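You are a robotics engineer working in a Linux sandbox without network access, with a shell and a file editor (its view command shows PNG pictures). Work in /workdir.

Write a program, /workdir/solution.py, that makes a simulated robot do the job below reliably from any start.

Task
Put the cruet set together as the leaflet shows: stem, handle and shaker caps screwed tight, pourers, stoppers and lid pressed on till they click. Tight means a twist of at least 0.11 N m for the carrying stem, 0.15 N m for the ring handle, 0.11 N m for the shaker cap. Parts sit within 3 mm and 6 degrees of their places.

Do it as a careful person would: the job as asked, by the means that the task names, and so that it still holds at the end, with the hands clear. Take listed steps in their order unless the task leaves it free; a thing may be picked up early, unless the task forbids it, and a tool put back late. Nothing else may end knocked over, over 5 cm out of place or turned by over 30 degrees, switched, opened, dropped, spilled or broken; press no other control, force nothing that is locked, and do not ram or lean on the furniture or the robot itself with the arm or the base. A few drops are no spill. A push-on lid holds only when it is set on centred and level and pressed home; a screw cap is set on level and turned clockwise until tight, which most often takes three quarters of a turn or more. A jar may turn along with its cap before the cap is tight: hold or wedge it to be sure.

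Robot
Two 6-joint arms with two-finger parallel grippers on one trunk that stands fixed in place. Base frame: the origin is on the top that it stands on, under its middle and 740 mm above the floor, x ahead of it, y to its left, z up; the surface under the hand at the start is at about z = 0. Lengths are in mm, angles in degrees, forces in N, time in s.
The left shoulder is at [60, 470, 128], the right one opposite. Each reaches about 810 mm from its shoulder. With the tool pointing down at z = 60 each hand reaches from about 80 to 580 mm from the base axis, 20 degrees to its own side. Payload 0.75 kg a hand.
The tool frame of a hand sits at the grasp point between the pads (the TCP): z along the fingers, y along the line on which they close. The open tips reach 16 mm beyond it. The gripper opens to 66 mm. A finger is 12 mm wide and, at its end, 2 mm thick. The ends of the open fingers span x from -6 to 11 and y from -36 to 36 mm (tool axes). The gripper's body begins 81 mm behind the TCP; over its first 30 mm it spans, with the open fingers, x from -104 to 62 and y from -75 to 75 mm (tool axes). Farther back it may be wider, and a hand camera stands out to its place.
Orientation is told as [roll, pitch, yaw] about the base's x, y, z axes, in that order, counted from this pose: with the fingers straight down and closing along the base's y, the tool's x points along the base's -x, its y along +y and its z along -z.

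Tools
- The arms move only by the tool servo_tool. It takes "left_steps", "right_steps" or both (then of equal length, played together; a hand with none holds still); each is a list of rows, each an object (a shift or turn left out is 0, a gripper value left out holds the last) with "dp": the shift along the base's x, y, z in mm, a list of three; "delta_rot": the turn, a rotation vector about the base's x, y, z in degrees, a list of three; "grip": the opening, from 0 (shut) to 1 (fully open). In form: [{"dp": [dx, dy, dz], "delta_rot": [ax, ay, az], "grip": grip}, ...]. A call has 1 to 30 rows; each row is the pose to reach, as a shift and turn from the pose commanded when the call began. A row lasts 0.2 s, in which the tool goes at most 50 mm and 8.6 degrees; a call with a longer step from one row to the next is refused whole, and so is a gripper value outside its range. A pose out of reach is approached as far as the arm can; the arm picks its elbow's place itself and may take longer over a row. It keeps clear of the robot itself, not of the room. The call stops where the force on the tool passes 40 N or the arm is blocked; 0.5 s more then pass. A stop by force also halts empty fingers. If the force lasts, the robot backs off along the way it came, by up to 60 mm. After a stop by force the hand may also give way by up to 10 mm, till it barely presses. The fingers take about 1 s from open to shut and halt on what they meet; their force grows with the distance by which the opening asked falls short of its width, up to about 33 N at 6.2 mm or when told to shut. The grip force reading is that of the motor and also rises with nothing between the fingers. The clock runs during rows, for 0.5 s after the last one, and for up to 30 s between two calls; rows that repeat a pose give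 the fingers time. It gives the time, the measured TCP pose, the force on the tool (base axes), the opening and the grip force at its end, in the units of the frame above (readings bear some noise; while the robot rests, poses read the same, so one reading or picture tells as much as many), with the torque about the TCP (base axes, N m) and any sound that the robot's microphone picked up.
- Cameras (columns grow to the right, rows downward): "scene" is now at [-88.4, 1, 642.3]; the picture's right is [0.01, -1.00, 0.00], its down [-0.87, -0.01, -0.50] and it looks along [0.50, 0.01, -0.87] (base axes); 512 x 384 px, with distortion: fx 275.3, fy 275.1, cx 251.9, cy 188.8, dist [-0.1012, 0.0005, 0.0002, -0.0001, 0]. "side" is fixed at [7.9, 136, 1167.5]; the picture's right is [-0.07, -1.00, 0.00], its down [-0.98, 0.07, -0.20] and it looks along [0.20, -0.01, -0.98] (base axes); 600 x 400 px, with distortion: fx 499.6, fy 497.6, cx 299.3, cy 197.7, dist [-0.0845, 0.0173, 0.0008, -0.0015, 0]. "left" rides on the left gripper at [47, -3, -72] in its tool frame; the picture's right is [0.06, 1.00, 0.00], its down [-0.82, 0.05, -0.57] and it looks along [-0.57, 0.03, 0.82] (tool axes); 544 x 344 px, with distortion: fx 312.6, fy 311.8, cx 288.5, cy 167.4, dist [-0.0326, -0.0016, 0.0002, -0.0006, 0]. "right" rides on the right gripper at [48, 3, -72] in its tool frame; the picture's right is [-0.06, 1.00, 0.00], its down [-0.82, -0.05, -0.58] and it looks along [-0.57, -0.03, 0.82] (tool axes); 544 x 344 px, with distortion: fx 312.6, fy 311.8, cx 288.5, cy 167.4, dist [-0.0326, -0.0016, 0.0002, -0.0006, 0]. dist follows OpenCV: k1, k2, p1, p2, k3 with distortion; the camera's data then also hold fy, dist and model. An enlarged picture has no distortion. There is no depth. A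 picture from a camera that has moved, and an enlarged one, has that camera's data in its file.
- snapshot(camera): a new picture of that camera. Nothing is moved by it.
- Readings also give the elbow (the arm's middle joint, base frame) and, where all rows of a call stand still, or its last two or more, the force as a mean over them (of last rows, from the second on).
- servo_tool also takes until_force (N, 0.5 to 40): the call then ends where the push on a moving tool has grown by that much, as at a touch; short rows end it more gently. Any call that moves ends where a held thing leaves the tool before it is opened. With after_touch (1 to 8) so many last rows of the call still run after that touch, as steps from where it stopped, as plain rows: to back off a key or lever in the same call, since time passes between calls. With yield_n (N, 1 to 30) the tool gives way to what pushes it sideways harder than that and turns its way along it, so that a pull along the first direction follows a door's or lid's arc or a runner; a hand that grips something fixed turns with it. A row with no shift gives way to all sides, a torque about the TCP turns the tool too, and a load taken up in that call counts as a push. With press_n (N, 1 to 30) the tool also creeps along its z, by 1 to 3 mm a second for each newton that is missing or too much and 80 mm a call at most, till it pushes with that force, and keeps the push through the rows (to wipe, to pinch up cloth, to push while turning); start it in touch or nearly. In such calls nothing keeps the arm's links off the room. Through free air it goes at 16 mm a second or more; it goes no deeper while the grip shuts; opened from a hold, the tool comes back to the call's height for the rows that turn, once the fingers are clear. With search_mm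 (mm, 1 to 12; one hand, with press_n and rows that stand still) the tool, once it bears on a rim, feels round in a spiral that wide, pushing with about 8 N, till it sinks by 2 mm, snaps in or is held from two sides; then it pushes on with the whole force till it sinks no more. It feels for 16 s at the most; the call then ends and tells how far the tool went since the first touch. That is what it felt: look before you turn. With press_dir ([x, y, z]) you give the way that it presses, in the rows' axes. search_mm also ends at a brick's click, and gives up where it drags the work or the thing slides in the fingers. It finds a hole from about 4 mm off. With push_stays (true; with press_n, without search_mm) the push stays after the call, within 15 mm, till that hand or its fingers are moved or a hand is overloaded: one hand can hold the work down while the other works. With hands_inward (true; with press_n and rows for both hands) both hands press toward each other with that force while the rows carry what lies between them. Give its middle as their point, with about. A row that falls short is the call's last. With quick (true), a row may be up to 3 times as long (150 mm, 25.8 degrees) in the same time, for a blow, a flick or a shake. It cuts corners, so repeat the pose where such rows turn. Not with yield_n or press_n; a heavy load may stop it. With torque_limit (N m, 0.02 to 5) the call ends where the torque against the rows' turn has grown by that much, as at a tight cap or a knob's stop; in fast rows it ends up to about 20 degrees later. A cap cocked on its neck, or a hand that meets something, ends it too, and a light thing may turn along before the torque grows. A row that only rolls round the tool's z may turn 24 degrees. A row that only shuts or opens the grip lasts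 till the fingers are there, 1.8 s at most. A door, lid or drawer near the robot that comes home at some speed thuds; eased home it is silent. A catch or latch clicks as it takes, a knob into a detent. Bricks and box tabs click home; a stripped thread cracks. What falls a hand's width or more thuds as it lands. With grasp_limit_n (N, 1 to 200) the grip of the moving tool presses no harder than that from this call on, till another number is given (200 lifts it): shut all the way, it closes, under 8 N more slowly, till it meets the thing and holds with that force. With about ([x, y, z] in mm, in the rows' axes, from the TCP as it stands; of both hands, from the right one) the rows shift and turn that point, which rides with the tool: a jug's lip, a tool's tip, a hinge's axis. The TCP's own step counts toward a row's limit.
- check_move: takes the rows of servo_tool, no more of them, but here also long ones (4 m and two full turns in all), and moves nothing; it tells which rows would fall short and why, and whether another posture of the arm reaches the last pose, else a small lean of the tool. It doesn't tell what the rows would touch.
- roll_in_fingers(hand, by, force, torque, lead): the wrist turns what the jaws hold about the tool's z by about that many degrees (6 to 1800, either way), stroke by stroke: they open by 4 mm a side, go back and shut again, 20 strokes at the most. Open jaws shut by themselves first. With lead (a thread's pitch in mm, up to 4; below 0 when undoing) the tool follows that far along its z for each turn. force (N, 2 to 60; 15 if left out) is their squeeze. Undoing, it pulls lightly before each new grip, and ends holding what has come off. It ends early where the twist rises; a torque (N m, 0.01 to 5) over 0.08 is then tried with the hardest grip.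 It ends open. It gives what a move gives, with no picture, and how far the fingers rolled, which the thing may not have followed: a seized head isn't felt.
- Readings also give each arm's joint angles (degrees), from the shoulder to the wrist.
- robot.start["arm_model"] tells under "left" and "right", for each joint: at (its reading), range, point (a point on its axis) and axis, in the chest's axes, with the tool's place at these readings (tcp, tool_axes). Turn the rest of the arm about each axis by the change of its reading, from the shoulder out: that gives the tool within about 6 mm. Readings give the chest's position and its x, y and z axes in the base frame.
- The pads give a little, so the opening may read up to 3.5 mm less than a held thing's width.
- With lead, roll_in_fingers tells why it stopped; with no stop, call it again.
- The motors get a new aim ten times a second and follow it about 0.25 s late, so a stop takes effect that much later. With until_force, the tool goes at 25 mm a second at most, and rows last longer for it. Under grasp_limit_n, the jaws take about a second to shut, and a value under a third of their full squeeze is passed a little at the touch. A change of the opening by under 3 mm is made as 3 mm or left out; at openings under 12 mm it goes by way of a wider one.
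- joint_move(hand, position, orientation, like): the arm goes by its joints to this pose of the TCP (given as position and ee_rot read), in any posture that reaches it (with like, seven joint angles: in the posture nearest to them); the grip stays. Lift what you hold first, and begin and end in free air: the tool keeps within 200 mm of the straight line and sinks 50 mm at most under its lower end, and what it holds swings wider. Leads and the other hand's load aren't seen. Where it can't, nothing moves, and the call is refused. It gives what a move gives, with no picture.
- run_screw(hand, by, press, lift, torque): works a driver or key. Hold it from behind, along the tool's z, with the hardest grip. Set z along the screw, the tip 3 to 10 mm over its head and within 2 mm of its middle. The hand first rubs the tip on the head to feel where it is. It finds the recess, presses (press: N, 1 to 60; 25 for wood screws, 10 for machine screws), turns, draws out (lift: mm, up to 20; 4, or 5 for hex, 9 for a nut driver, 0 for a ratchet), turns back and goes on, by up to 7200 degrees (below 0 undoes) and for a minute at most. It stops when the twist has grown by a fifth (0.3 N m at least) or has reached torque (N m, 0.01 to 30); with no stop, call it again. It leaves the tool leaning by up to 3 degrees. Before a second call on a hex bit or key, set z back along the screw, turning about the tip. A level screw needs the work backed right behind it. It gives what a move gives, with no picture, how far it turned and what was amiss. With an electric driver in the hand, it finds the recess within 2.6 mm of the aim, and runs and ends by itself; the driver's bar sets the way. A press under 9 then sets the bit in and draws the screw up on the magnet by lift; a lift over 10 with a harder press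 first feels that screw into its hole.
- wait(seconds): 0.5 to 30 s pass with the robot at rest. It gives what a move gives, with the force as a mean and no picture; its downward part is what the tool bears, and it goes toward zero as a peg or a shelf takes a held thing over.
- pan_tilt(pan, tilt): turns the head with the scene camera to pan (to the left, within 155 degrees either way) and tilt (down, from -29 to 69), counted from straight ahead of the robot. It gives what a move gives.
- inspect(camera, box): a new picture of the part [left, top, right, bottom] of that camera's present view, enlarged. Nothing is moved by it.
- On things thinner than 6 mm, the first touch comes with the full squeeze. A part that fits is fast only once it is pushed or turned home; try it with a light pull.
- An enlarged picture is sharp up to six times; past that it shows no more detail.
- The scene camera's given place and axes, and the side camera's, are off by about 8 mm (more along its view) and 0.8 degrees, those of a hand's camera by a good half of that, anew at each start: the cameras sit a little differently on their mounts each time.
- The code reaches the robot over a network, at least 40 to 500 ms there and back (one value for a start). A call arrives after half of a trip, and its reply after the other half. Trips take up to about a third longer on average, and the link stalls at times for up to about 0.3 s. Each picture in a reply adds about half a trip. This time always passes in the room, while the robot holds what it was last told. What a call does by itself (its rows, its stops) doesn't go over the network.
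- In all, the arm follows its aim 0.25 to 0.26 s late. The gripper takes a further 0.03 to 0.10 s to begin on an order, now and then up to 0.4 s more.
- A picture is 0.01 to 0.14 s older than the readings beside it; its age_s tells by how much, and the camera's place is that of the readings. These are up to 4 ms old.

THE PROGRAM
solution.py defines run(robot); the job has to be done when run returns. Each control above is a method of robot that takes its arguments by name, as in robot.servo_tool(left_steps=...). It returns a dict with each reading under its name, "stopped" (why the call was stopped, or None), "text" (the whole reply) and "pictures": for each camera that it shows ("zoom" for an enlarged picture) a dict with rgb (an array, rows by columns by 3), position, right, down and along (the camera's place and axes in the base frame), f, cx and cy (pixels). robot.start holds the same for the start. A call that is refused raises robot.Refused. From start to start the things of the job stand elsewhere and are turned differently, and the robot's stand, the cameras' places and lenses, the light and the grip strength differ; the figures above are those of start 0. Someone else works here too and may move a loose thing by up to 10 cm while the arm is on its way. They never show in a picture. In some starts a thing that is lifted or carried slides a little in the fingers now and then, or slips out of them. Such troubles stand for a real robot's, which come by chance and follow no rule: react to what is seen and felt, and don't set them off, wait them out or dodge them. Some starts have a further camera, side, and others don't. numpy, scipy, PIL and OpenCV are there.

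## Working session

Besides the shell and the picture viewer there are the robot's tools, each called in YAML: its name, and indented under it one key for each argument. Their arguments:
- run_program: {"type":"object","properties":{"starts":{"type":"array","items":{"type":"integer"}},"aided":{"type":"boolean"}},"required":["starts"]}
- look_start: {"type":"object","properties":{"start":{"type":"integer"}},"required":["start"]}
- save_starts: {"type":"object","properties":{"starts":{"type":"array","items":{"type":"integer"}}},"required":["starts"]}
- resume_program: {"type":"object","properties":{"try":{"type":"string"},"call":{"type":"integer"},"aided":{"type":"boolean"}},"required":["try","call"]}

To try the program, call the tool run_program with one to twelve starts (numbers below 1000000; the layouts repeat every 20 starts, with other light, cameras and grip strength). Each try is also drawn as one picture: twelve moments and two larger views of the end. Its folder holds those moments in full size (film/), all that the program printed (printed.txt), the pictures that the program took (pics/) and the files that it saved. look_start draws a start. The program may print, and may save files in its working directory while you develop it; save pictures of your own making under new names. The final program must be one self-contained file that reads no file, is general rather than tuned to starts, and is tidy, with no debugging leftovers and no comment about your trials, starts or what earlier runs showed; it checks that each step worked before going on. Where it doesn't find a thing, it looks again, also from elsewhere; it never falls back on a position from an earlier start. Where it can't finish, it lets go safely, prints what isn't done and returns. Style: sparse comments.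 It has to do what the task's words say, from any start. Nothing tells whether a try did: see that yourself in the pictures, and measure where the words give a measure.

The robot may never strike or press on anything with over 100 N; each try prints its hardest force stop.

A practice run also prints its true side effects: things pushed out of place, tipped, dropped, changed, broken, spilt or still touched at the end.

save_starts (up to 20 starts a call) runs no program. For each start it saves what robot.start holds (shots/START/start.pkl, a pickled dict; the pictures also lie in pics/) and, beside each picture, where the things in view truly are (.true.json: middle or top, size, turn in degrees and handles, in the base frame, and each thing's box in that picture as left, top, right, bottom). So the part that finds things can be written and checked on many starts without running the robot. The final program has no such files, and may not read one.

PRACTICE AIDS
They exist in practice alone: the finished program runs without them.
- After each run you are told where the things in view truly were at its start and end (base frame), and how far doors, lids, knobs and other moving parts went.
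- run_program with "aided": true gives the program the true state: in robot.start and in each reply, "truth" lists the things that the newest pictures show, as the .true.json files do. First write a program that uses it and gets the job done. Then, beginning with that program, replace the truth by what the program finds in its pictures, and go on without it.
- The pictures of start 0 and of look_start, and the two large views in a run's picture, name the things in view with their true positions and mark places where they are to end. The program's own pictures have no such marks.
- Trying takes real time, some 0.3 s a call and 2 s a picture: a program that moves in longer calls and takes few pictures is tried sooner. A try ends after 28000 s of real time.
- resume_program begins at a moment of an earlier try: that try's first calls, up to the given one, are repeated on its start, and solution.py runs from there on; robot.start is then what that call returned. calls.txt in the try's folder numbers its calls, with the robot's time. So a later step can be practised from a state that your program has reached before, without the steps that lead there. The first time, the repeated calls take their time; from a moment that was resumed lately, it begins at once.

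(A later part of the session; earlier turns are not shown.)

```bash
cd /workdir; ls; wc -l src/*.py
```

```text
build.py
dev.py
dimfit.py
exp
mock.py
mont.py
pics
runs
shots
solution.py
src
start0
tmp
  175 src/arm.py
  108 src/devhook.py
  278 src/fit.py
  425 src/job.py
  144 src/kin.py
  132 src/model.py
  111 src/plan.py
 1373 total
```

```bash
cd /workdir; cat src/kin.py src/fit.py
```

```text
"""Puts the cruet set together with two arms, a head camera and the two hand cameras.

Lengths are in mm and angles in degrees. Poses are 4 x 4 frames in the base frame.
"""
import itertools

import cv2
import numpy as np
from scipy import ndimage, optimize
from scipy.spatial.transform import Rotation

# ---------------------------------------------------------------- frames and kinematics

X, Y, Z = np.eye(3)
DOWN = np.diag([-1.0, 1.0, -1.0])
SIDE = {'left': 1.0, 'right': -1.0}
UPPER, FORE, WRIST, ELBOW_SET = 305.94, 300.0, 199.7, 11.31


def unit(v):
    return np.asarray(v, float) / np.linalg.norm(v)


def turn(vec):
    """Rotation matrix of a rotation vector in degrees."""
    return cv2.Rodrigues(np.radians(np.asarray(vec, float)))[0]


def turn_of(R):
    return Rotation.from_matrix(R[:3, :3]).as_rotvec(degrees=True)


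def frame(p=(0, 0, 0), R=np.eye(3)):
    T = np.eye(4)
    T[:3, :3], T[:3, 3] = R, p
    return T


def inv(T):
    return frame(-T[:3, :3].T @ T[:3, 3], T[:3, :3].T)


def apply(T, pts):
    return np.asarray(pts, float) @ T[:3, :3].T + T[:3, 3]


def wrap(a, period=360.0):
    return (a + period / 2) % period - period / 2


def angle(a, b):
    return float(np.degrees(np.arctan2(np.linalg.norm(np.cross(a, b)), np.dot(a, b))))


def bearing(v):
    return float(np.degrees(np.arctan2(v[1], v[0])))


def shifted(T, d):
    return frame(T[:3, 3] + d, T[:3, :3])


def spun(T, degrees, centre):
    """The frame turned about the vertical through a point."""
    R = turn(degrees * Z)
    return frame(centre + R @ (T[:3, 3] - centre), R @ T[:3, :3])


def standing(p, yaw=0.0):
    return frame(p, turn(yaw * Z))


def step_pose(T, x):
    return frame(T[:3, 3] + x[:3], turn(x[3:]) @ T[:3, :3])


def pose_gap(T, U):
    return np.r_[T[:3, 3] - U[:3, 3], turn_of(T[:3, :3] @ U[:3, :3].T)]


def state_of(T):
    """A tool frame as position, yaw, bank of the closing axis and lean about that axis."""
    return np.r_[T[:3, 3], Rotation.from_matrix(T[:3, :3] @ DOWN).as_euler('ZXY', degrees=True)]


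def frame_of(state):
    return frame(state[:3], turn(state[3] * Z) @ turn(state[4] * X) @ turn(state[5] * Y) @ DOWN)


def shoulder(hand):
    return np.array([60.0, 470.0 * SIDE[hand], 128.0])


def links(hand, q):
    """Elbow, wrist and tool frame for the six joint angles."""
    s = SIDE[hand]
    R = turn(-s * q[0] * Z)
    elbow = shoulder(hand) + R @ turn((q[1] + ELBOW_SET) * Y) @ (UPPER * Z)
    R = R @ turn((q[1] + q[2] - 90) * Y)
    wrist = elbow + FORE * R[:, 0]
    R = R @ turn(-s * q[3] * X) @ turn(q[4] * Y) @ turn(-s * q[5] * X)
    return elbow, wrist, frame(wrist + WRIST * R[:, 0], np.column_stack([-R[:, 2], R[:, 1], R[:, 0]]))


def fk(hand, q):
    return links(hand, q)[2]


def span(hand, T):
    """From the shoulder to the wrist."""
    return T[:3, 3] - WRIST * T[:3, 2] - shoulder(hand)


def ik(hand, T):
    """Joint angles for a tool frame, with the elbow up and the wrist bent forward."""
    s, w = SIDE[hand], span(hand, T)
    r, d = np.hypot(w[0], w[1]), min(max(np.linalg.norm(w), 20), UPPER + FORE - 0.01)
    q0 = -s * bearing(w)
    lean = np.degrees(np.arctan2(r, w[2]) - np.arccos((UPPER ** 2 + d * d - FORE ** 2) / (2 * UPPER * d)))
    bend = 180 - np.degrees(np.arccos((UPPER ** 2 + FORE ** 2 - d * d) / (2 * UPPER * FORE)))
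    M = (turn(-s * q0 * Z) @ turn((lean + bend - 90) * Y)).T @ np.column_stack([T[:3, 2], T[:3, 1], -T[:3, 0]])
    q3, q5 = -s * bearing([-M[2, 0], M[1, 0]]), -s * bearing([M[0, 2], M[0, 1]])
    q4 = bearing([M[0, 0], np.hypot(M[1, 0], M[2, 0])])
    return np.array([q0, lean - ELBOW_SET, bend + ELBOW_SET, q3, q4, q5])


def strain(hand, T):
    """How awkward a tool frame is for the arm; infinite where it is out of reach."""
    q, d = ik(hand, T), np.linalg.norm(span(hand, T))
    if d > 599 or not (-95 < q[1] < 66 and q[2] < 160 and 18 < q[4] < 119) or max(abs(q[[0, 3, 5]])) > 166:
        return np.inf
    over = np.array([(d - 550) / 30, (40 - q[4]) / 15, (q[4] - 105) / 12, (abs(q[3]) - 90) / 50,
                     (abs(q[5]) - 110) / 50, (q[2] - 140) / 15])
    return float(np.sum(np.maximum(over, 0) ** 2))


def read_pose(reply, hand):
    R = Rotation.from_euler('xyz', reply[hand + '_ee_rot'], degrees=True).as_matrix()
    return frame(reply[hand + '_position'], R @ DOWN)


def camera_frame(picture):
    u, _, vt = np.linalg.svd(np.column_stack([picture['right'], picture['down'], picture['along']]))
    return frame(picture['position'], u @ vt)


# ---------------------------------------------------------------- shapes

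class Lathe:
    """Solid of revolution; the outline runs from the bottom up as (radius, height, crisp edge)."""

    def __init__(self, outline, rings=(), at=(0.0, 0.0)):
        self.r, self.z, self.crisp = np.array(outline, float).T
        self.rings, self.at = rings, np.array([*at, 0.0])
        self.rising = self.z + 1e-6 * np.arange(len(self.z))

    def inside(self, p, margin):
        p = p - self.at
        z = p[..., 2]
        return ((z > self.z[0] - margin) & (z < self.z[-1] + margin)
                & (np.hypot(p[..., 0], p[..., 1]) < np.interp(z, self.rising, self.r) + margin))

    def contour(self, eye, step):
        eye = eye - self.at
        r, z = np.r_[0, self.r, 0], np.r_[self.z[0], self.z, self.z[-1]]
        dr, dz = np.diff(r), np.diff(z)
        rho, facing = max(np.hypot(eye[0], eye[1]), 1e-6), np.arctan2(eye[1], eye[0])
        out = [circle(rr, zz, step) for rr, zz in self.rings]
        for i in range(1, len(r) - 1):
            P, D = circle(r[i], z[i], step)
            toward = (P[:, :2] @ eye[:2]) / r[i] - r[i]
            below, above = (dz[k] * toward - dr[k] * (eye[2] - z[i]) > 0 for k in (i - 1, i))
            keep = (below | above) if self.crisp[i - 1] else (below ^ above)
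            out.append((P[keep], D[keep]))
            c = (r[i] - dr[i] / dz[i] * (z[i] - eye[2])) / rho if dz[i] > 1e-6 else 2
            if abs(c) < 1:
                for a in facing + np.array([-1, 1]) * np.arccos(c):
                    u = np.array([np.cos(a), np.sin(a), 0])
                    out.append(line(u * r[i] + Z * z[i], u * r[i + 1] + Z * z[i + 1], step))
        P, D = join(out)
        return P + self.at, D


class Slab:
    """Upright box with rounded corners."""

    def __init__(self, half_x, half_y, corner, low, high, lines=()):
        self.half, self.corner, self.low, self.high = np.array([half_x, half_y]), corner, low, high
        self.lines = lines

    def inside(self, p, margin):
        over = np.maximum(np.abs(p[..., :2]) - (self.half - self.corner), 0)
        return ((p[..., 2] > self.low - margin) & (p[..., 2] < self.high + margin)
                & (np.hypot(over[..., 0], over[..., 1]) < self.corner + margin))

    def contour(self, eye, step):
        out = [make(step) for make in self.lines]
        for z in (self.low, self.high):
            P, D = rectangle(*self.half, z, step, trim=self.corner)
            seen = (np.cross(D, Z) * (eye - P)).sum(1) > 0
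            keep = seen | ((eye[2] > z) == (z == self.high))
            out.append((P[keep], D[keep]))
        posts = np.array([[1, 1], [-1, 1], [-1, -1], [1, -1]]) * (self.half - self.corner)
        ahead = unit(-eye[:2])
        across = np.array([-ahead[1], ahead[0]])
        if np.any(np.abs(eye[:2]) > self.half):
            for s in (-1, 1):
                rel = posts - eye[:2]
                k = np.argmax(np.arctan2(s * rel @ across, rel @ ahead))
                c = posts[k] + s * self.corner * unit([-rel[k, 1], rel[k, 0]])
                out.append(line(np.r_[c, self.low + 1], np.r_[c, self.high - 1], step))
        return join(out)


class Hoop:
    """Torus that stands in the x-z plane."""

    def __init__(self, radius, tube, height):
        self.radius, self.tube, self.height = radius, tube, height

    def inside(self, p, margin):
        return np.hypot(np.hypot(p[..., 0], p[..., 2] - self.height) - self.radius, p[..., 1]) < self.tube + margin

    def contour(self, eye, step):
        C, D = (v[:, [0, 2, 1]] for v in circle(self.radius, 0, step))
        C = C + Z * self.height
        n = np.cross(D, C - eye)
        size = np.linalg.norm(n, axis=1)
        keep = size > 0.35 * np.linalg.norm(C - eye, axis=1)
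        n = (self.tube * n / size[:, None])[keep]
        return np.r_[C[keep] + n, C[keep] - n], np.r_[D[keep], D[keep]]


def circle(r, z, step, at=(0.0, 0.0)):
    a = np.linspace(0, 2 * np.pi, max(8, int(2 * np.pi * r / step)), endpoint=False)
    c, s = np.cos(a), np.sin(a)
    return np.column_stack([at[0] + r * c, at[1] + r * s, z + 0 * a]), np.column_stack([-s, c, 0 * a])


def line(a, b, step):
    n = max(1, int(round(np.linalg.norm(b - a) / step)))
    return a + np.outer((np.arange(n) + 0.5) / n, b - a), np.tile(unit(b - a), (n, 1))


def rectangle(hx, hy, z, step, at=(0.0, 0.0), trim=1.5):
    c = np.array([[hx, hy, z], [-hx, hy, z], [-hx, -hy, z], [hx, -hy, z]]) + [*at, 0]
    return join([line(a + trim * unit(b - a), b - trim * unit(b - a), step) for a, b in zip(c, np.roll(c, -1, 0))])


def join(pieces):
    return np.concatenate([p for p, _ in pieces]), np.concatenate([d for _, d in pieces])


MARCH = np.array([1, 2, 3.5, 5, 7, 10, 13, 17, 21, 26, 32, 39, 47, 56, 66, 78, 92, 108, 126])


def hidden(shapes, P, eye, margin):
    rays = eye - P
    rays /= np.linalg.norm(rays, axis=1)[:, None]
    pts = P[:, None] + MARCH[None, :, None] * rays[:, None]
    return np.any([s.inside(pts, margin).any(1) for s in shapes], axis=0)


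def outline(shapes, eye, step):
    """Edge points and their directions, as seen from an eye in the thing's own frame."""
    P, D = join([s.contour(eye, step) for s in shapes])
    keep = ~hidden(shapes, P, eye, -0.25)
    return P[keep], D[keep]


# ---------------------------------------------------------------- pictures and edge fitting

class View:
    """An undistorted picture with its camera frame and a mask of what the fingers cover."""

    def __init__(self, picture, camera):
        self.rgb = picture['rgb']
        self.f, self.centre = picture['f'], np.array([picture['cx'], picture['cy']]) - 0.5
        self.size = np.array(self.rgb.shape[1::-1])
        self.camera = camera
        self.smooth = cv2.GaussianBlur(self.rgb.astype(np.float32), (0, 0), 0.8)
        self.covered = np.zeros(self.rgb.shape[:2], np.uint8)

    def pixel(self, pts):
        """Pixels of points given in the camera's frame."""
        return self.f * pts[..., :2] / np.maximum(pts[..., 2:], 1.0) + self.centre

    def project(self, pts):
        return self.pixel(apply(inv(self.camera), pts))

    def ray(self, uv):
        return self.camera[:3, :3] @ np.r_[(np.asarray(uv) - self.centre) / self.f, 1]

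    def on_level(self, uv, z):
        d = self.ray(uv)
        return self.camera[:3, 3] + d * (z - self.camera[2, 3]) / d[2]

    def clear(self, uv, border=3):
        ok = np.all((uv > border) & (uv < self.size - 1 - border), axis=-1)
        i = np.clip(uv, 0, self.size - 1).astype(int)
        return ok & (self.covered[i[..., 1], i[..., 0]] == 0)

    def sample(self, uv, image=None):
        image = self.smooth if image is None else image
        flat = uv.reshape(-1, uv.shape[-2], 2).astype(np.float32)
        out = cv2.remap(image, flat, None, cv2.INTER_LINEAR, borderMode=cv2.BORDER_REPLICATE)
        return out.reshape(uv.shape[:-1] + image.shape[2:])

    def edges(self, shapes, T, others=(), spacing=5.0):
        """Visible edge points of a thing at pose T: own coordinates, pixels and picture normals."""
        M = inv(self.camera) @ T
        P, D = outline(shapes, inv(M)[:3, 3], max(0.5, spacing * max(M[2, 3], 60) / self.f))
        uv = self.pixel(apply(M, P))
        along = self.pixel(apply(M, P + 0.2 * D)) - uv
        size = np.linalg.norm(along, axis=1)
        keep = self.clear(uv) & (size > 0.03 * self.f / max(M[2, 3], 60)) & (apply(M, P)[:, 2] > 20)
        for other, U in others:
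            if keep.any():
                back = inv(U)
                keep[keep] = ~hidden(other, apply(back @ T, P[keep]), apply(back, self.camera[:3, 3]), 1.2)
        along = along[keep] / size[keep, None]
        return P[keep], uv[keep], np.column_stack([-along[:, 1], along[:, 0]])

    def profiles(self, uv, normal, reach):
        """Edge strength along each normal, from -reach to reach pixels."""
        steps = np.arange(-reach - 1, reach + 2.0)
        along = np.column_stack([normal[:, 1], -normal[:, 0]])
        line_pts = uv[:, None] + steps[None, :, None] * normal[:, None]
        colour = sum(self.sample(line_pts + k * along[:, None]) for k in (-1.5, 0, 1.5)) / 3
        strength = np.linalg.norm(colour[:, 2:] - colour[:, :-2], axis=2) / 2
        return strength * self.clear(line_pts[:, 1:-1], 1)

    def match(self, uv, normal, reach):
        """Offset of the likeliest edge along each normal, and how far it can be trusted."""
        g = self.profiles(uv, normal, reach + 1)
        mid = g[:, 1:-1]
        offsets = np.arange(-reach, reach + 1.0)
        peak = (mid >= g[:, :-2]) & (mid > g[:, 2:])
        merit = peak * mid / (mid + 10) * np.exp(-0.5 * (offsets / (0.6 * reach)) ** 2)
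        k, rows = merit.argmax(1), np.arange(len(g))
        a, b, c = g[rows, k], g[rows, k + 1], g[rows, k + 2]
        fine = 0.5 * (a - c) / np.minimum(a - 2 * b + c, -1e-6)
        return offsets[k] + np.clip(fine, -0.5, 0.5), (merit[rows, k] > 0) * b * b / (b * b + 25)

    def best_shift(self, uv, normal, reach):
        """The shift in the picture that puts the most edge under the given edge points."""
        stride = max(1.0, reach / 22)
        blur = cv2.GaussianBlur(self.smooth, (0, 0), 0.6 * stride)
        gx, gy = (cv2.Sobel(blur, cv2.CV_32F, *d) / 8 * stride ** 0.5 for d in ((1, 0), (0, 1)))
        free = (self.covered == 0).astype(np.float32)
        tensor = np.dstack([(gx * gx).sum(2), 2 * (gx * gy).sum(2), (gy * gy).sum(2)]) * free[..., None]
        every = max(1, len(uv) // 160)
        uv, normal = uv[::every], normal[::every]
        grid = np.arange(-reach, reach + 0.1, stride)
        shifts = np.stack(np.meshgrid(grid, grid), -1).reshape(-1, 2)
        t = self.sample(uv[None] + shifts[:, None], tensor)
        across = (t * np.column_stack([normal[:, 0] ** 2, normal[:, 0] * normal[:, 1], normal[:, 1] ** 2])).sum(2)
        total = t[..., 0] + t[..., 2]
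        score = (np.maximum(across, 0) ** 2 / (total + 1e-3) / (total + 16)).mean(1)
        return shifts[np.argmax(score - 0.04 * (shifts ** 2).sum(1) / reach ** 2)]


class Fit:
    """A fitted pose, with the share of edge points that were found and their number."""

    def __init__(self, pose, share, count, information=None):
        self.pose, self.share, self.count, self.information = pose, share, count, information


def belief(shift, rotation, axes=np.eye(3), pivot=np.zeros(3)):
    """Information matrix of a pose known to so many mm and degrees along given axes, about a pivot."""
    sigma = np.r_[np.broadcast_to(shift, 3), np.broadcast_to(rotation, 3)]
    lever = np.eye(6)
    lever[:3, 3:] = np.radians(np.cross(np.eye(3), pivot)).T
    A = np.kron(np.eye(2), axes.T) @ lever
    return A.T @ np.diag(1.0 / sigma ** 2) @ A


def pixel_rates(view, T, P):
    """Pixels per mm of shift and per degree of turn of a thing, for each of its points."""
    arm = P @ T[:3, :3].T
    c = apply(inv(view.camera), arm + T[:3, 3])
    d = np.zeros((len(P), 2, 3))
    d[:, 0, 0] = d[:, 1, 1] = view.f / c[:, 2]
    d[:, :, 2] = -view.f * c[:, :2] / c[:, 2:] ** 2
    d = d @ view.camera[:3, :3].T
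    return np.concatenate([d, np.radians(np.cross(arm[:, None], d))], axis=2)


def refine(views, shapes, guess, prior, others=(), search=0.0, start=None):
    """Fits a thing's pose to the edges in the views; search is how many mm the guess may be off."""
    T = guess if start is None else start
    main = views[0]
    if search:
        P, uv, normal = main.edges(shapes, T, others)
        if len(P) < 12:
            return Fit(T, 0.0, 0)
        depth = apply(inv(main.camera) @ T, P)[:, 2].mean()
        shift = main.best_shift(uv, normal, max(4.0, search * main.f / depth))
        J = pixel_rates(main, T, P).mean(0)
        T = step_pose(T, np.linalg.solve(4 * J.T @ J + prior, 4 * J.T @ shift))
    share = count = 0
    H = np.zeros((6, 6))
    for reach in (12, 8, 5, 3, 3):
        found = []
        for view in views:
            P, uv, normal = view.edges(shapes, T, others)
            if len(P):
                offset, trust = view.match(uv, normal, reach)
                found.append((view, P, uv + offset[:, None] * normal, normal, trust))
        count = sum(len(f[1]) for f in found)
        if count < 12:
            return Fit(T, 0.0, count)
        trust = np.concatenate([f[4] for f in found])
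        for width in (0.6 * reach, 0.35 * reach, 0.25 * reach):
            J = np.concatenate([(pixel_rates(v, T, P) * n[..., None]).sum(1) for v, P, _, n, _ in found])
            miss = np.concatenate([((aim - v.project(apply(T, P))) * n).sum(1) for v, P, aim, n, _ in found])
            w = trust / (1 + (miss / width) ** 2) ** 2 * min(0.5, 60.0 / count)
            H = J.T @ (J * w[:, None])
            T = step_pose(T, np.linalg.solve(H + prior, J.T @ (w * miss) - prior @ pose_gap(T, guess)))
        share = float(np.mean(trust * np.exp(-0.5 * (miss / 1.2) ** 2)))
    return Fit(T, share, count, H)
```

```bash
cd /workdir; cat src/model.py src/arm.py
```

```text
# ---------------------------------------------------------------- the things

BLOCK_TOP, POCKET_FLOOR, TRAY_FLOOR, TRAY_RIM = 35.0, 13.0, 4.0, 17.0
SEATS = {'oil cruet': (-63.0, 36.0), 'vinegar cruet': (63.0, 36.0), 'stem': (0.0, 36.0),
         'salt shaker': (-66.0, -33.0), 'pepper shaker': (66.0, -33.0), 'pot': (0.0, -33.0)}
POCKETS = [lambda step: circle(28.3, BLOCK_TOP, step, SEATS['oil cruet']),
           lambda step: circle(25.3, BLOCK_TOP, step, SEATS['vinegar cruet']),
           lambda step: circle(16.7, BLOCK_TOP, step, SEATS['pot']),
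           lambda step: rectangle(17.8, 17.8, BLOCK_TOP, step, SEATS['salt shaker']),
           lambda step: rectangle(17.8, 17.8, BLOCK_TOP, step, SEATS['pepper shaker'])]


class Kind:
    """A kind of thing, standing on its own origin.

    bulk: sections as (radius, bottom, top); hold: height and width of the grip;
    period: after how many degrees it looks the same again, 0 if it is round.
    """

    def __init__(self, shapes, bulk, hold=(0, 0), period=0):
        self.shapes, self.bulk, self.period = shapes, bulk, period
        self.grip_height, self.width = hold
        self.height, self.radius = bulk[-1][2], max(b[0] for b in bulk)
        corner = 1.35 if period == 90 else 1.0
        self.points = np.concatenate([circle(r * corner, z, 8.0)[0] for r, low, high in bulk
                                      for z in np.linspace(low, high, 2 + int((high - low) / 20))])


def bottle(r, shoulder_z, neck, neck_z, bore, height, label, grip):
    rise = neck_z - shoulder_z
    curve = [(r + (neck - r) * k, shoulder_z + rise * t, 0)
             for t, k in ((0, 0), (0.24, 0.09), (0.55, 0.52), (0.77, 0.83), (1, 1))]
    shape = Lathe([(r - 1.5, 0, 0), (r, 1.5, 0), *curve, (neck, height - 1, 0), (neck - 1, height, 1)],
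                  rings=[(bore, height), *((r + 0.1, z) for z in label)])
    bulk = [(r + 0.3, 0, shoulder_z + 10), (0.72 * r, shoulder_z + 10, neck_z - 8), (neck + 0.3, neck_z - 8, height)]
    return Kind([shape], bulk, hold=(grip, 2 * r))


OIL = bottle(27.2, 62, 12.4, 92.6, 8.8, 105, (44, 63), 42)
VINEGAR = bottle(24.2, 50, 10.8, 78.3, 7.3, 92, (28, 46), 38)
SHAKER = Kind([Slab(16.9, 16.9, 2, 0, 50), Lathe([(12.1, 50, 1), (12.1, 60, 0), (11, 62, 1)], rings=[(8.85, 62)])],
              [(17, 0, 50), (12.2, 50, 62)], hold=(39, 33.8), period=90)
POT = Kind([Lathe([(16.1, 0, 0), (16.1, 70, 1)], rings=[(12.8, 70)])], [(16.3, 0, 70)], hold=(48, 32.2))
STEM = Kind([Lathe([(11, 0, 0), (11, 13.5, 0), (8, 18.5, 0), (8, 119, 1), (2.3, 119, 0), (2.3, 129, 0)])],
            [(11, 0, 16), (8, 16, 130)], hold=(52, 16))
POURER = Kind([Lathe([(4.9, 0, 0), (6.4, 2, 0), (6.4, 11.7, 0), (13.3, 11.7, 1), (13.3, 23.3, 1), (4, 23.3, 1),
                      (4, 36, 0), (3, 37, 1)])], [(6.5, 0, 12), (13.4, 12, 23.5), (4, 23.5, 37)], hold=(18, 26.6))
STOPPER = Kind([Lathe([(8, 0, 1), (8, 18.6, 0), (5.7, 22, 1)], rings=[(3.8, 0)])], [(8, 0, 22)], hold=(12, 16))
CAP = Kind([Lathe([(15.3, 0, 0), (15.3, 11.4, 0), (13, 14.5, 1)])], [(15.4, 0, 14.5)], hold=(8.5, 30.6))
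LID = Kind([Lathe([(12.5, 0, 0), (12.5, 8.5, 0), (16.9, 8.5, 1), (16.9, 17.5, 0), (15.5, 19, 1)])],
           [(12.5, 0, 8.5), (17, 8.5, 19)], hold=(15, 33.8))
RING = Kind([Lathe([(9, 0, 0), (9, 13, 0), (5, 15, 0), (5, 17, 0)]), Hoop(19, 3.5, 37)],
            [(9, 0, 14), (23, 14, 60)], hold=(8.5, 18), period=180)
CUP = Kind([Lathe([(11, 0, 0), (11, 13, 1)], rings=[(7, 13)])], [(11, 0, 13)])
BLOCK = Kind([Slab(105, 75, 8, 0, BLOCK_TOP, POCKETS), Lathe([(2.3, BLOCK_TOP, 0), (2.3, 46, 1)], at=SEATS['stem'])],
             [(105, 0, BLOCK_TOP)], period=360)
TRAY_HALF = np.array([135.0, 105.0])


class Thing:
    def __init__(self, name, kind):
        self.name, self.kind = name, kind
        self.pose = None
        self.base = self.place = None
        self.turned = 0.0

    @property
    def upright(self):
        return self.pose[2, 2] > 0.9

    @property
    def middle(self):
        return apply(self.pose, self.kind.height / 2 * Z)

    def prisms(self):
        """Its bulk as upright prisms: middle x, y, heading, half length, half width, rounding, top."""
        T = self.pose
        if self.kind is BLOCK:
            stud = apply(T, [*SEATS['stem'], 46])
            return [(*T[:2, 3], bearing(T[:, 0]), 97, 67, 8, T[2, 3] + BLOCK_TOP), (*stud[:2], 0, 0, 0, 3, stud[2])]
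        out = []
        for i, (r, low, high) in enumerate(self.kind.bulk):
            c = apply(T, (low + high) / 2 * Z)
            if abs(T[2, 2]) < 0.9:
                out.append((*c[:2], bearing(T[:, 2]), (high - low) / 2, r, 0, c[2] + r))
            else:
                half = r - 2 if self.kind.period == 90 and i == 0 else 0
                out.append((*c[:2], bearing(T[:, 0]), half, half, r - half, c[2] + (high - low) / 2))
        return out


# ---------------------------------------------------------------- the hand

TIP = 16.4
FINGER = np.array([(TIP, -1.5, 8.5, 1.7), (-10, -11, 13.5, 14), (-50, -26, 24, 30), (-81, -30, 30, 30)])
HOUSINGS = [((-32, -75, -115), (32, 75, -80)), ((35, -14, -95), (62, 14, -58)),
            ((-104, -45, -150), (-30, 45, -81)), ((-35, -35, -235), (35, 35, -115))]


def box_points(low, high, step):
    axes = [np.linspace(a, b, 2 + int((b - a) / step)) for a, b in zip(low, high)]
    pts = np.array(list(itertools.product(*axes)))
    return pts[np.any((pts == low) | (pts == high), axis=1)]


def finger_points(width, levels=(TIP, 13, 9, 4, -2, -9, -17, -26, -36, -47, -58, -70)):
    out = []
    for z in levels:
        back, front, thick = (np.interp(-z, -FINGER[:, 0], FINGER[:, k]) for k in (1, 2, 3))
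        out += [(x, s * (width / 2 + y), z) for s in (-1, 1) for y in (0, thick)
                for x in np.linspace(back, front, 3 if z > -20 else 5)]
    return np.array(out)


HOUSING = np.concatenate([box_points(low, high, step) for (low, high), step in zip(HOUSINGS, (13, 11, 15, 24))])


class Fingers:
    """The edges of the fingertips that a hand's camera sees, in the tool's frame."""

    def __init__(self, width):
        self.half = width / 2 - 0.12

    def inside(self, p, margin):
        return np.zeros(p.shape[:-1], bool)

    def contour(self, eye, step):
        path = np.array([(-14.4, 3.6, -19.6), (-1.5, 0, TIP), (8.5, 0, TIP), (8.5, 1.7, TIP), (13.4, 13.8, -9.6)])
        path = path + self.half * Y
        return join([line(a * (1, s, 1), b * (1, s, 1), step) for s in (-1, 1) for a, b in zip(path, path[1:])])


# ---------------------------------------------------------------- cameras and arms

class Setback(Exception):
    """A step did not work out and has to be begun again."""


def enlarge(robot, name, camera, points, least=1 / 6):
    """A picture of the part of a camera's view that holds the given points."""
    lens = robot.start['pictures'][name]
    size = np.array(lens['rgb'].shape[1::-1], float)
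    c = apply(inv(camera), points)
    xy = np.clip(c[:, :2] / np.maximum(c[:, 2:], 10), -1.1, 1.1)
    uv = xy * (1 + lens['dist'][0] * (xy ** 2).sum(1, keepdims=True)) * lens['f'] + [lens['cx'], lens['cy']]
    low, high = np.clip(uv.min(0), 0, size), np.clip(uv.max(0), 0, size)
    half = size / 2 * np.clip(max((high - low) / size), least, 1)
    centre = np.clip((low + high) / 2, half, size - half)
    box = np.clip(np.round(np.r_[centre - half, centre + half]), 0, np.r_[size, size])
    return robot.inspect(camera=name, box=[int(b) for b in box])['pictures']['zoom']


def padded(points, margin):
    return np.concatenate([points + s * margin * axis for s in (-1, 1) for axis in (X, Y)])


def between(a, b, stride=30.0, swing=6.0):
    """Tool states from a (left out) to b, in steps no longer than given."""
    d = b - a
    n = int(max(np.linalg.norm(d[:3]) / stride, np.linalg.norm(d[3:]) / swing)) + 1
    return [a + d * k / n for k in range(1, n + 1)]


class Arm:
    """One arm. Its poses are true ones: the readings, corrected by the calibrated joint offsets.

    aim is the commanded pose, and sag is how far the joints rest from it when nothing is touched.
    """

    SAG = np.array([0, 0.65, 0.45, 0, 0, 0])
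    GIVE = np.array([0.3, 0.18, 0.18, 2.0, 2.0, 3.0])

    def __init__(self, robot, hand):
        self.robot, self.hand = robot, hand
        self.offsets, self.sag = np.zeros(6), self.SAG
        self.load = self.in_hand = None
        self.note(robot.start)
        self.aim, self.adrift = self.aim_for(self.pose), True
        self.nominal = self.mount = inv(self.read) @ camera_frame(robot.start['pictures'][hand])

    def note(self, reply):
        self.reply, self.read = reply, read_pose(reply, self.hand)
        self.width = reply[self.hand + '_width']
        if self.load:
            self.load.pose = self.pose @ self.in_hand

    @property
    def pose(self):
        return fk(self.hand, ik(self.hand, self.read) + self.offsets)

    def aim_for(self, T, force=0.0):
        """The command that brings the tool to a frame, where it bears down with a force."""
        q = ik(self.hand, T) - self.offsets
        if force:
            levers = np.array([(fk(self.hand, q + 0.01 * e) - fk(self.hand, q))[2, 3] for e in np.eye(6)])
            q = q - self.GIVE * force * levers / np.radians(0.01) / 1000
        return fk(self.hand, q - self.sag)

    def anchor(self):
        """Sets the command anew in free air, since a stop leaves it unknown."""
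        self.sag = self.SAG
        if self.adrift:
            aim = self.aim_for(self.pose)
            rot = Rotation.from_matrix(aim[:3, :3] @ DOWN).as_euler('xyz', degrees=True)
            try:
                self.note(self.robot.joint_move(hand=self.hand, position=aim[:3, 3].tolist(), orientation=rot.tolist(),
                                                like=list(self.reply[self.hand + '_joint angles'])))
                self.aim, self.adrift = aim, False
            except self.robot.Refused:
                pass

    def send(self, rows, **options):
        self.note(self.robot.servo_tool(**{self.hand + '_steps': rows}, **options))
        if self.reply['stopped']:
            self.aim, self.adrift = self.read, True
        return self.reply['stopped']

    def command(self, aims, **options):
        """Runs through commanded frames; tells why it stopped early, if it did."""
        path = [self.aim]
        for T in aims:
            last, gap = path[-1], pose_gap(T, path[-1])
            n = int(max(np.linalg.norm(gap[:3]) / 45, np.linalg.norm(gap[3:]) / 8.2)) + 1
            path += [step_pose(last, gap * k / n) for k in range(1, n + 1)]
        for part in np.array_split(path[1:], 1 + (len(path) - 2) // 30):
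            gaps = [pose_gap(T, self.aim).tolist() for T in part]
            self.aim = part[-1]
            if self.send([{'dp': g[:3], 'delta_rot': g[3:]} for g in gaps], **options):
                return self.reply['stopped']
        return None

    def play(self, poses, **options):
        return self.command([self.aim_for(T) for T in poses], **options)

    def follow(self, states, stride=30.0):
        """Moves through free air along a path of tool states."""
        path = [s for a, b in zip(states, states[1:]) for s in between(a, b, stride)]
        path = [(states[0] + path[0]) / 2, *path[:-1], (path[-1] + [states[0], *path][-2]) / 2, path[-1], path[-1]]
        if self.play([frame_of(s) for s in path]):
            raise Setback(f'the {self.hand} arm was stopped on its way')

    def trim(self, T, gain=1.0):
        """Learns the sag from how far the tool rests from a frame that it was sent to."""
        self.sag = self.sag + gain * np.clip(wrap(ik(self.hand, self.pose) - ik(self.hand, T)), -2, 2)

    def settle(self, T, point, within=0.6):
        """Brings a point of the tool exactly to where it lies at T, ready for a move downward.

        It comes in from above and from one side every time, so that the joints' friction acts alike.
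        """
        run_up = [fk(self.hand, ik(self.hand, shifted(T, 8 * share * Z)) - [0.5 * share, 0, 0, 0, 0, 0])
                  for share in (1, 1, 0.6, 0.25, 0)]
        for k, gain in enumerate((0.9, 0.7, 0.6, 0.6, 0.6, 0.6)):
            if self.play(run_up):
                raise Setback(f'the {self.hand} arm was stopped while lining up')
            miss = apply(self.pose, point) - apply(T, point)
            if np.hypot(miss[0], miss[1]) < within * (1 + 0.15 * k) and abs(miss[2]) < 1.5 + 0.2 * k:
                return
            self.trim(T, gain)

    def glide(self, a, b, stride=4.0):
        """Moves straight from one tool frame to a nearby one."""
        gap = pose_gap(b, a)
        n = int(max(np.linalg.norm(gap[:3]) / stride, np.linalg.norm(gap[3:]) / 6)) + 1
        if self.play([step_pose(a, gap * min(k, n) / n) for k in range(1, n + 2)]):
            raise Setback(f'the {self.hand} hand was stopped')

    @property
    def twist(self):
        """The torque against a clockwise turn, with the wrist's own friction in it."""
        return -self.read[:3, 2] @ self.reply[self.hand + '_torque']

    def open_to(self, width):
        if abs(width - self.width) > 2:
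            self.send([{'grip': float(np.clip(width / 66.0, 0, 1))}], grasp_limit_n=200)

    def shut(self):
        self.send([{'grip': 0.0}] * 3, grasp_limit_n=200)

    def view(self, points, least=0.35, masked=True):
        picture = enlarge(self.robot, self.hand, self.pose @ self.mount, points, least)
        self.read = camera_frame(picture) @ inv(self.nominal)
        tool = self.pose
        view = View(picture, tool @ self.mount)
        if masked:
            pts = finger_points(self.width, (TIP, -10, -50))
            for finger in (pts[pts[:, 1] >= 0], pts[pts[:, 1] <= 0]):
                uv = np.clip(view.project(apply(tool, finger)), -9000, 9000)
                cv2.fillConvexPoly(view.covered, cv2.convexHull(uv.astype(np.int32)), 1)
            view.covered = cv2.dilate(view.covered, np.ones((2 * int(view.f / 150) + 1,) * 2, np.uint8))
        return view

    def find_mount(self):
        """Finds where the camera really sits from the fingers in its picture."""
        for width in (40, 30, 52):
            self.open_to(width)
            tool = self.pose
            view = self.view(apply(tool, padded(finger_points(self.width, (TIP, -15)), 6)), masked=False)
            view.camera = self.nominal
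            fit = max((refine([view], [Fingers(self.width)], np.eye(4), belief(6, 0.5), search=14, start=frame(dz * Z))
                       for dz in (-6, 0, 6)), key=lambda f: f.share)
            if fit.share > 0.7:
                self.mount = inv(fit.pose) @ self.nominal
                return
        raise Setback(f'the {self.hand} camera does not show its fingers')
```

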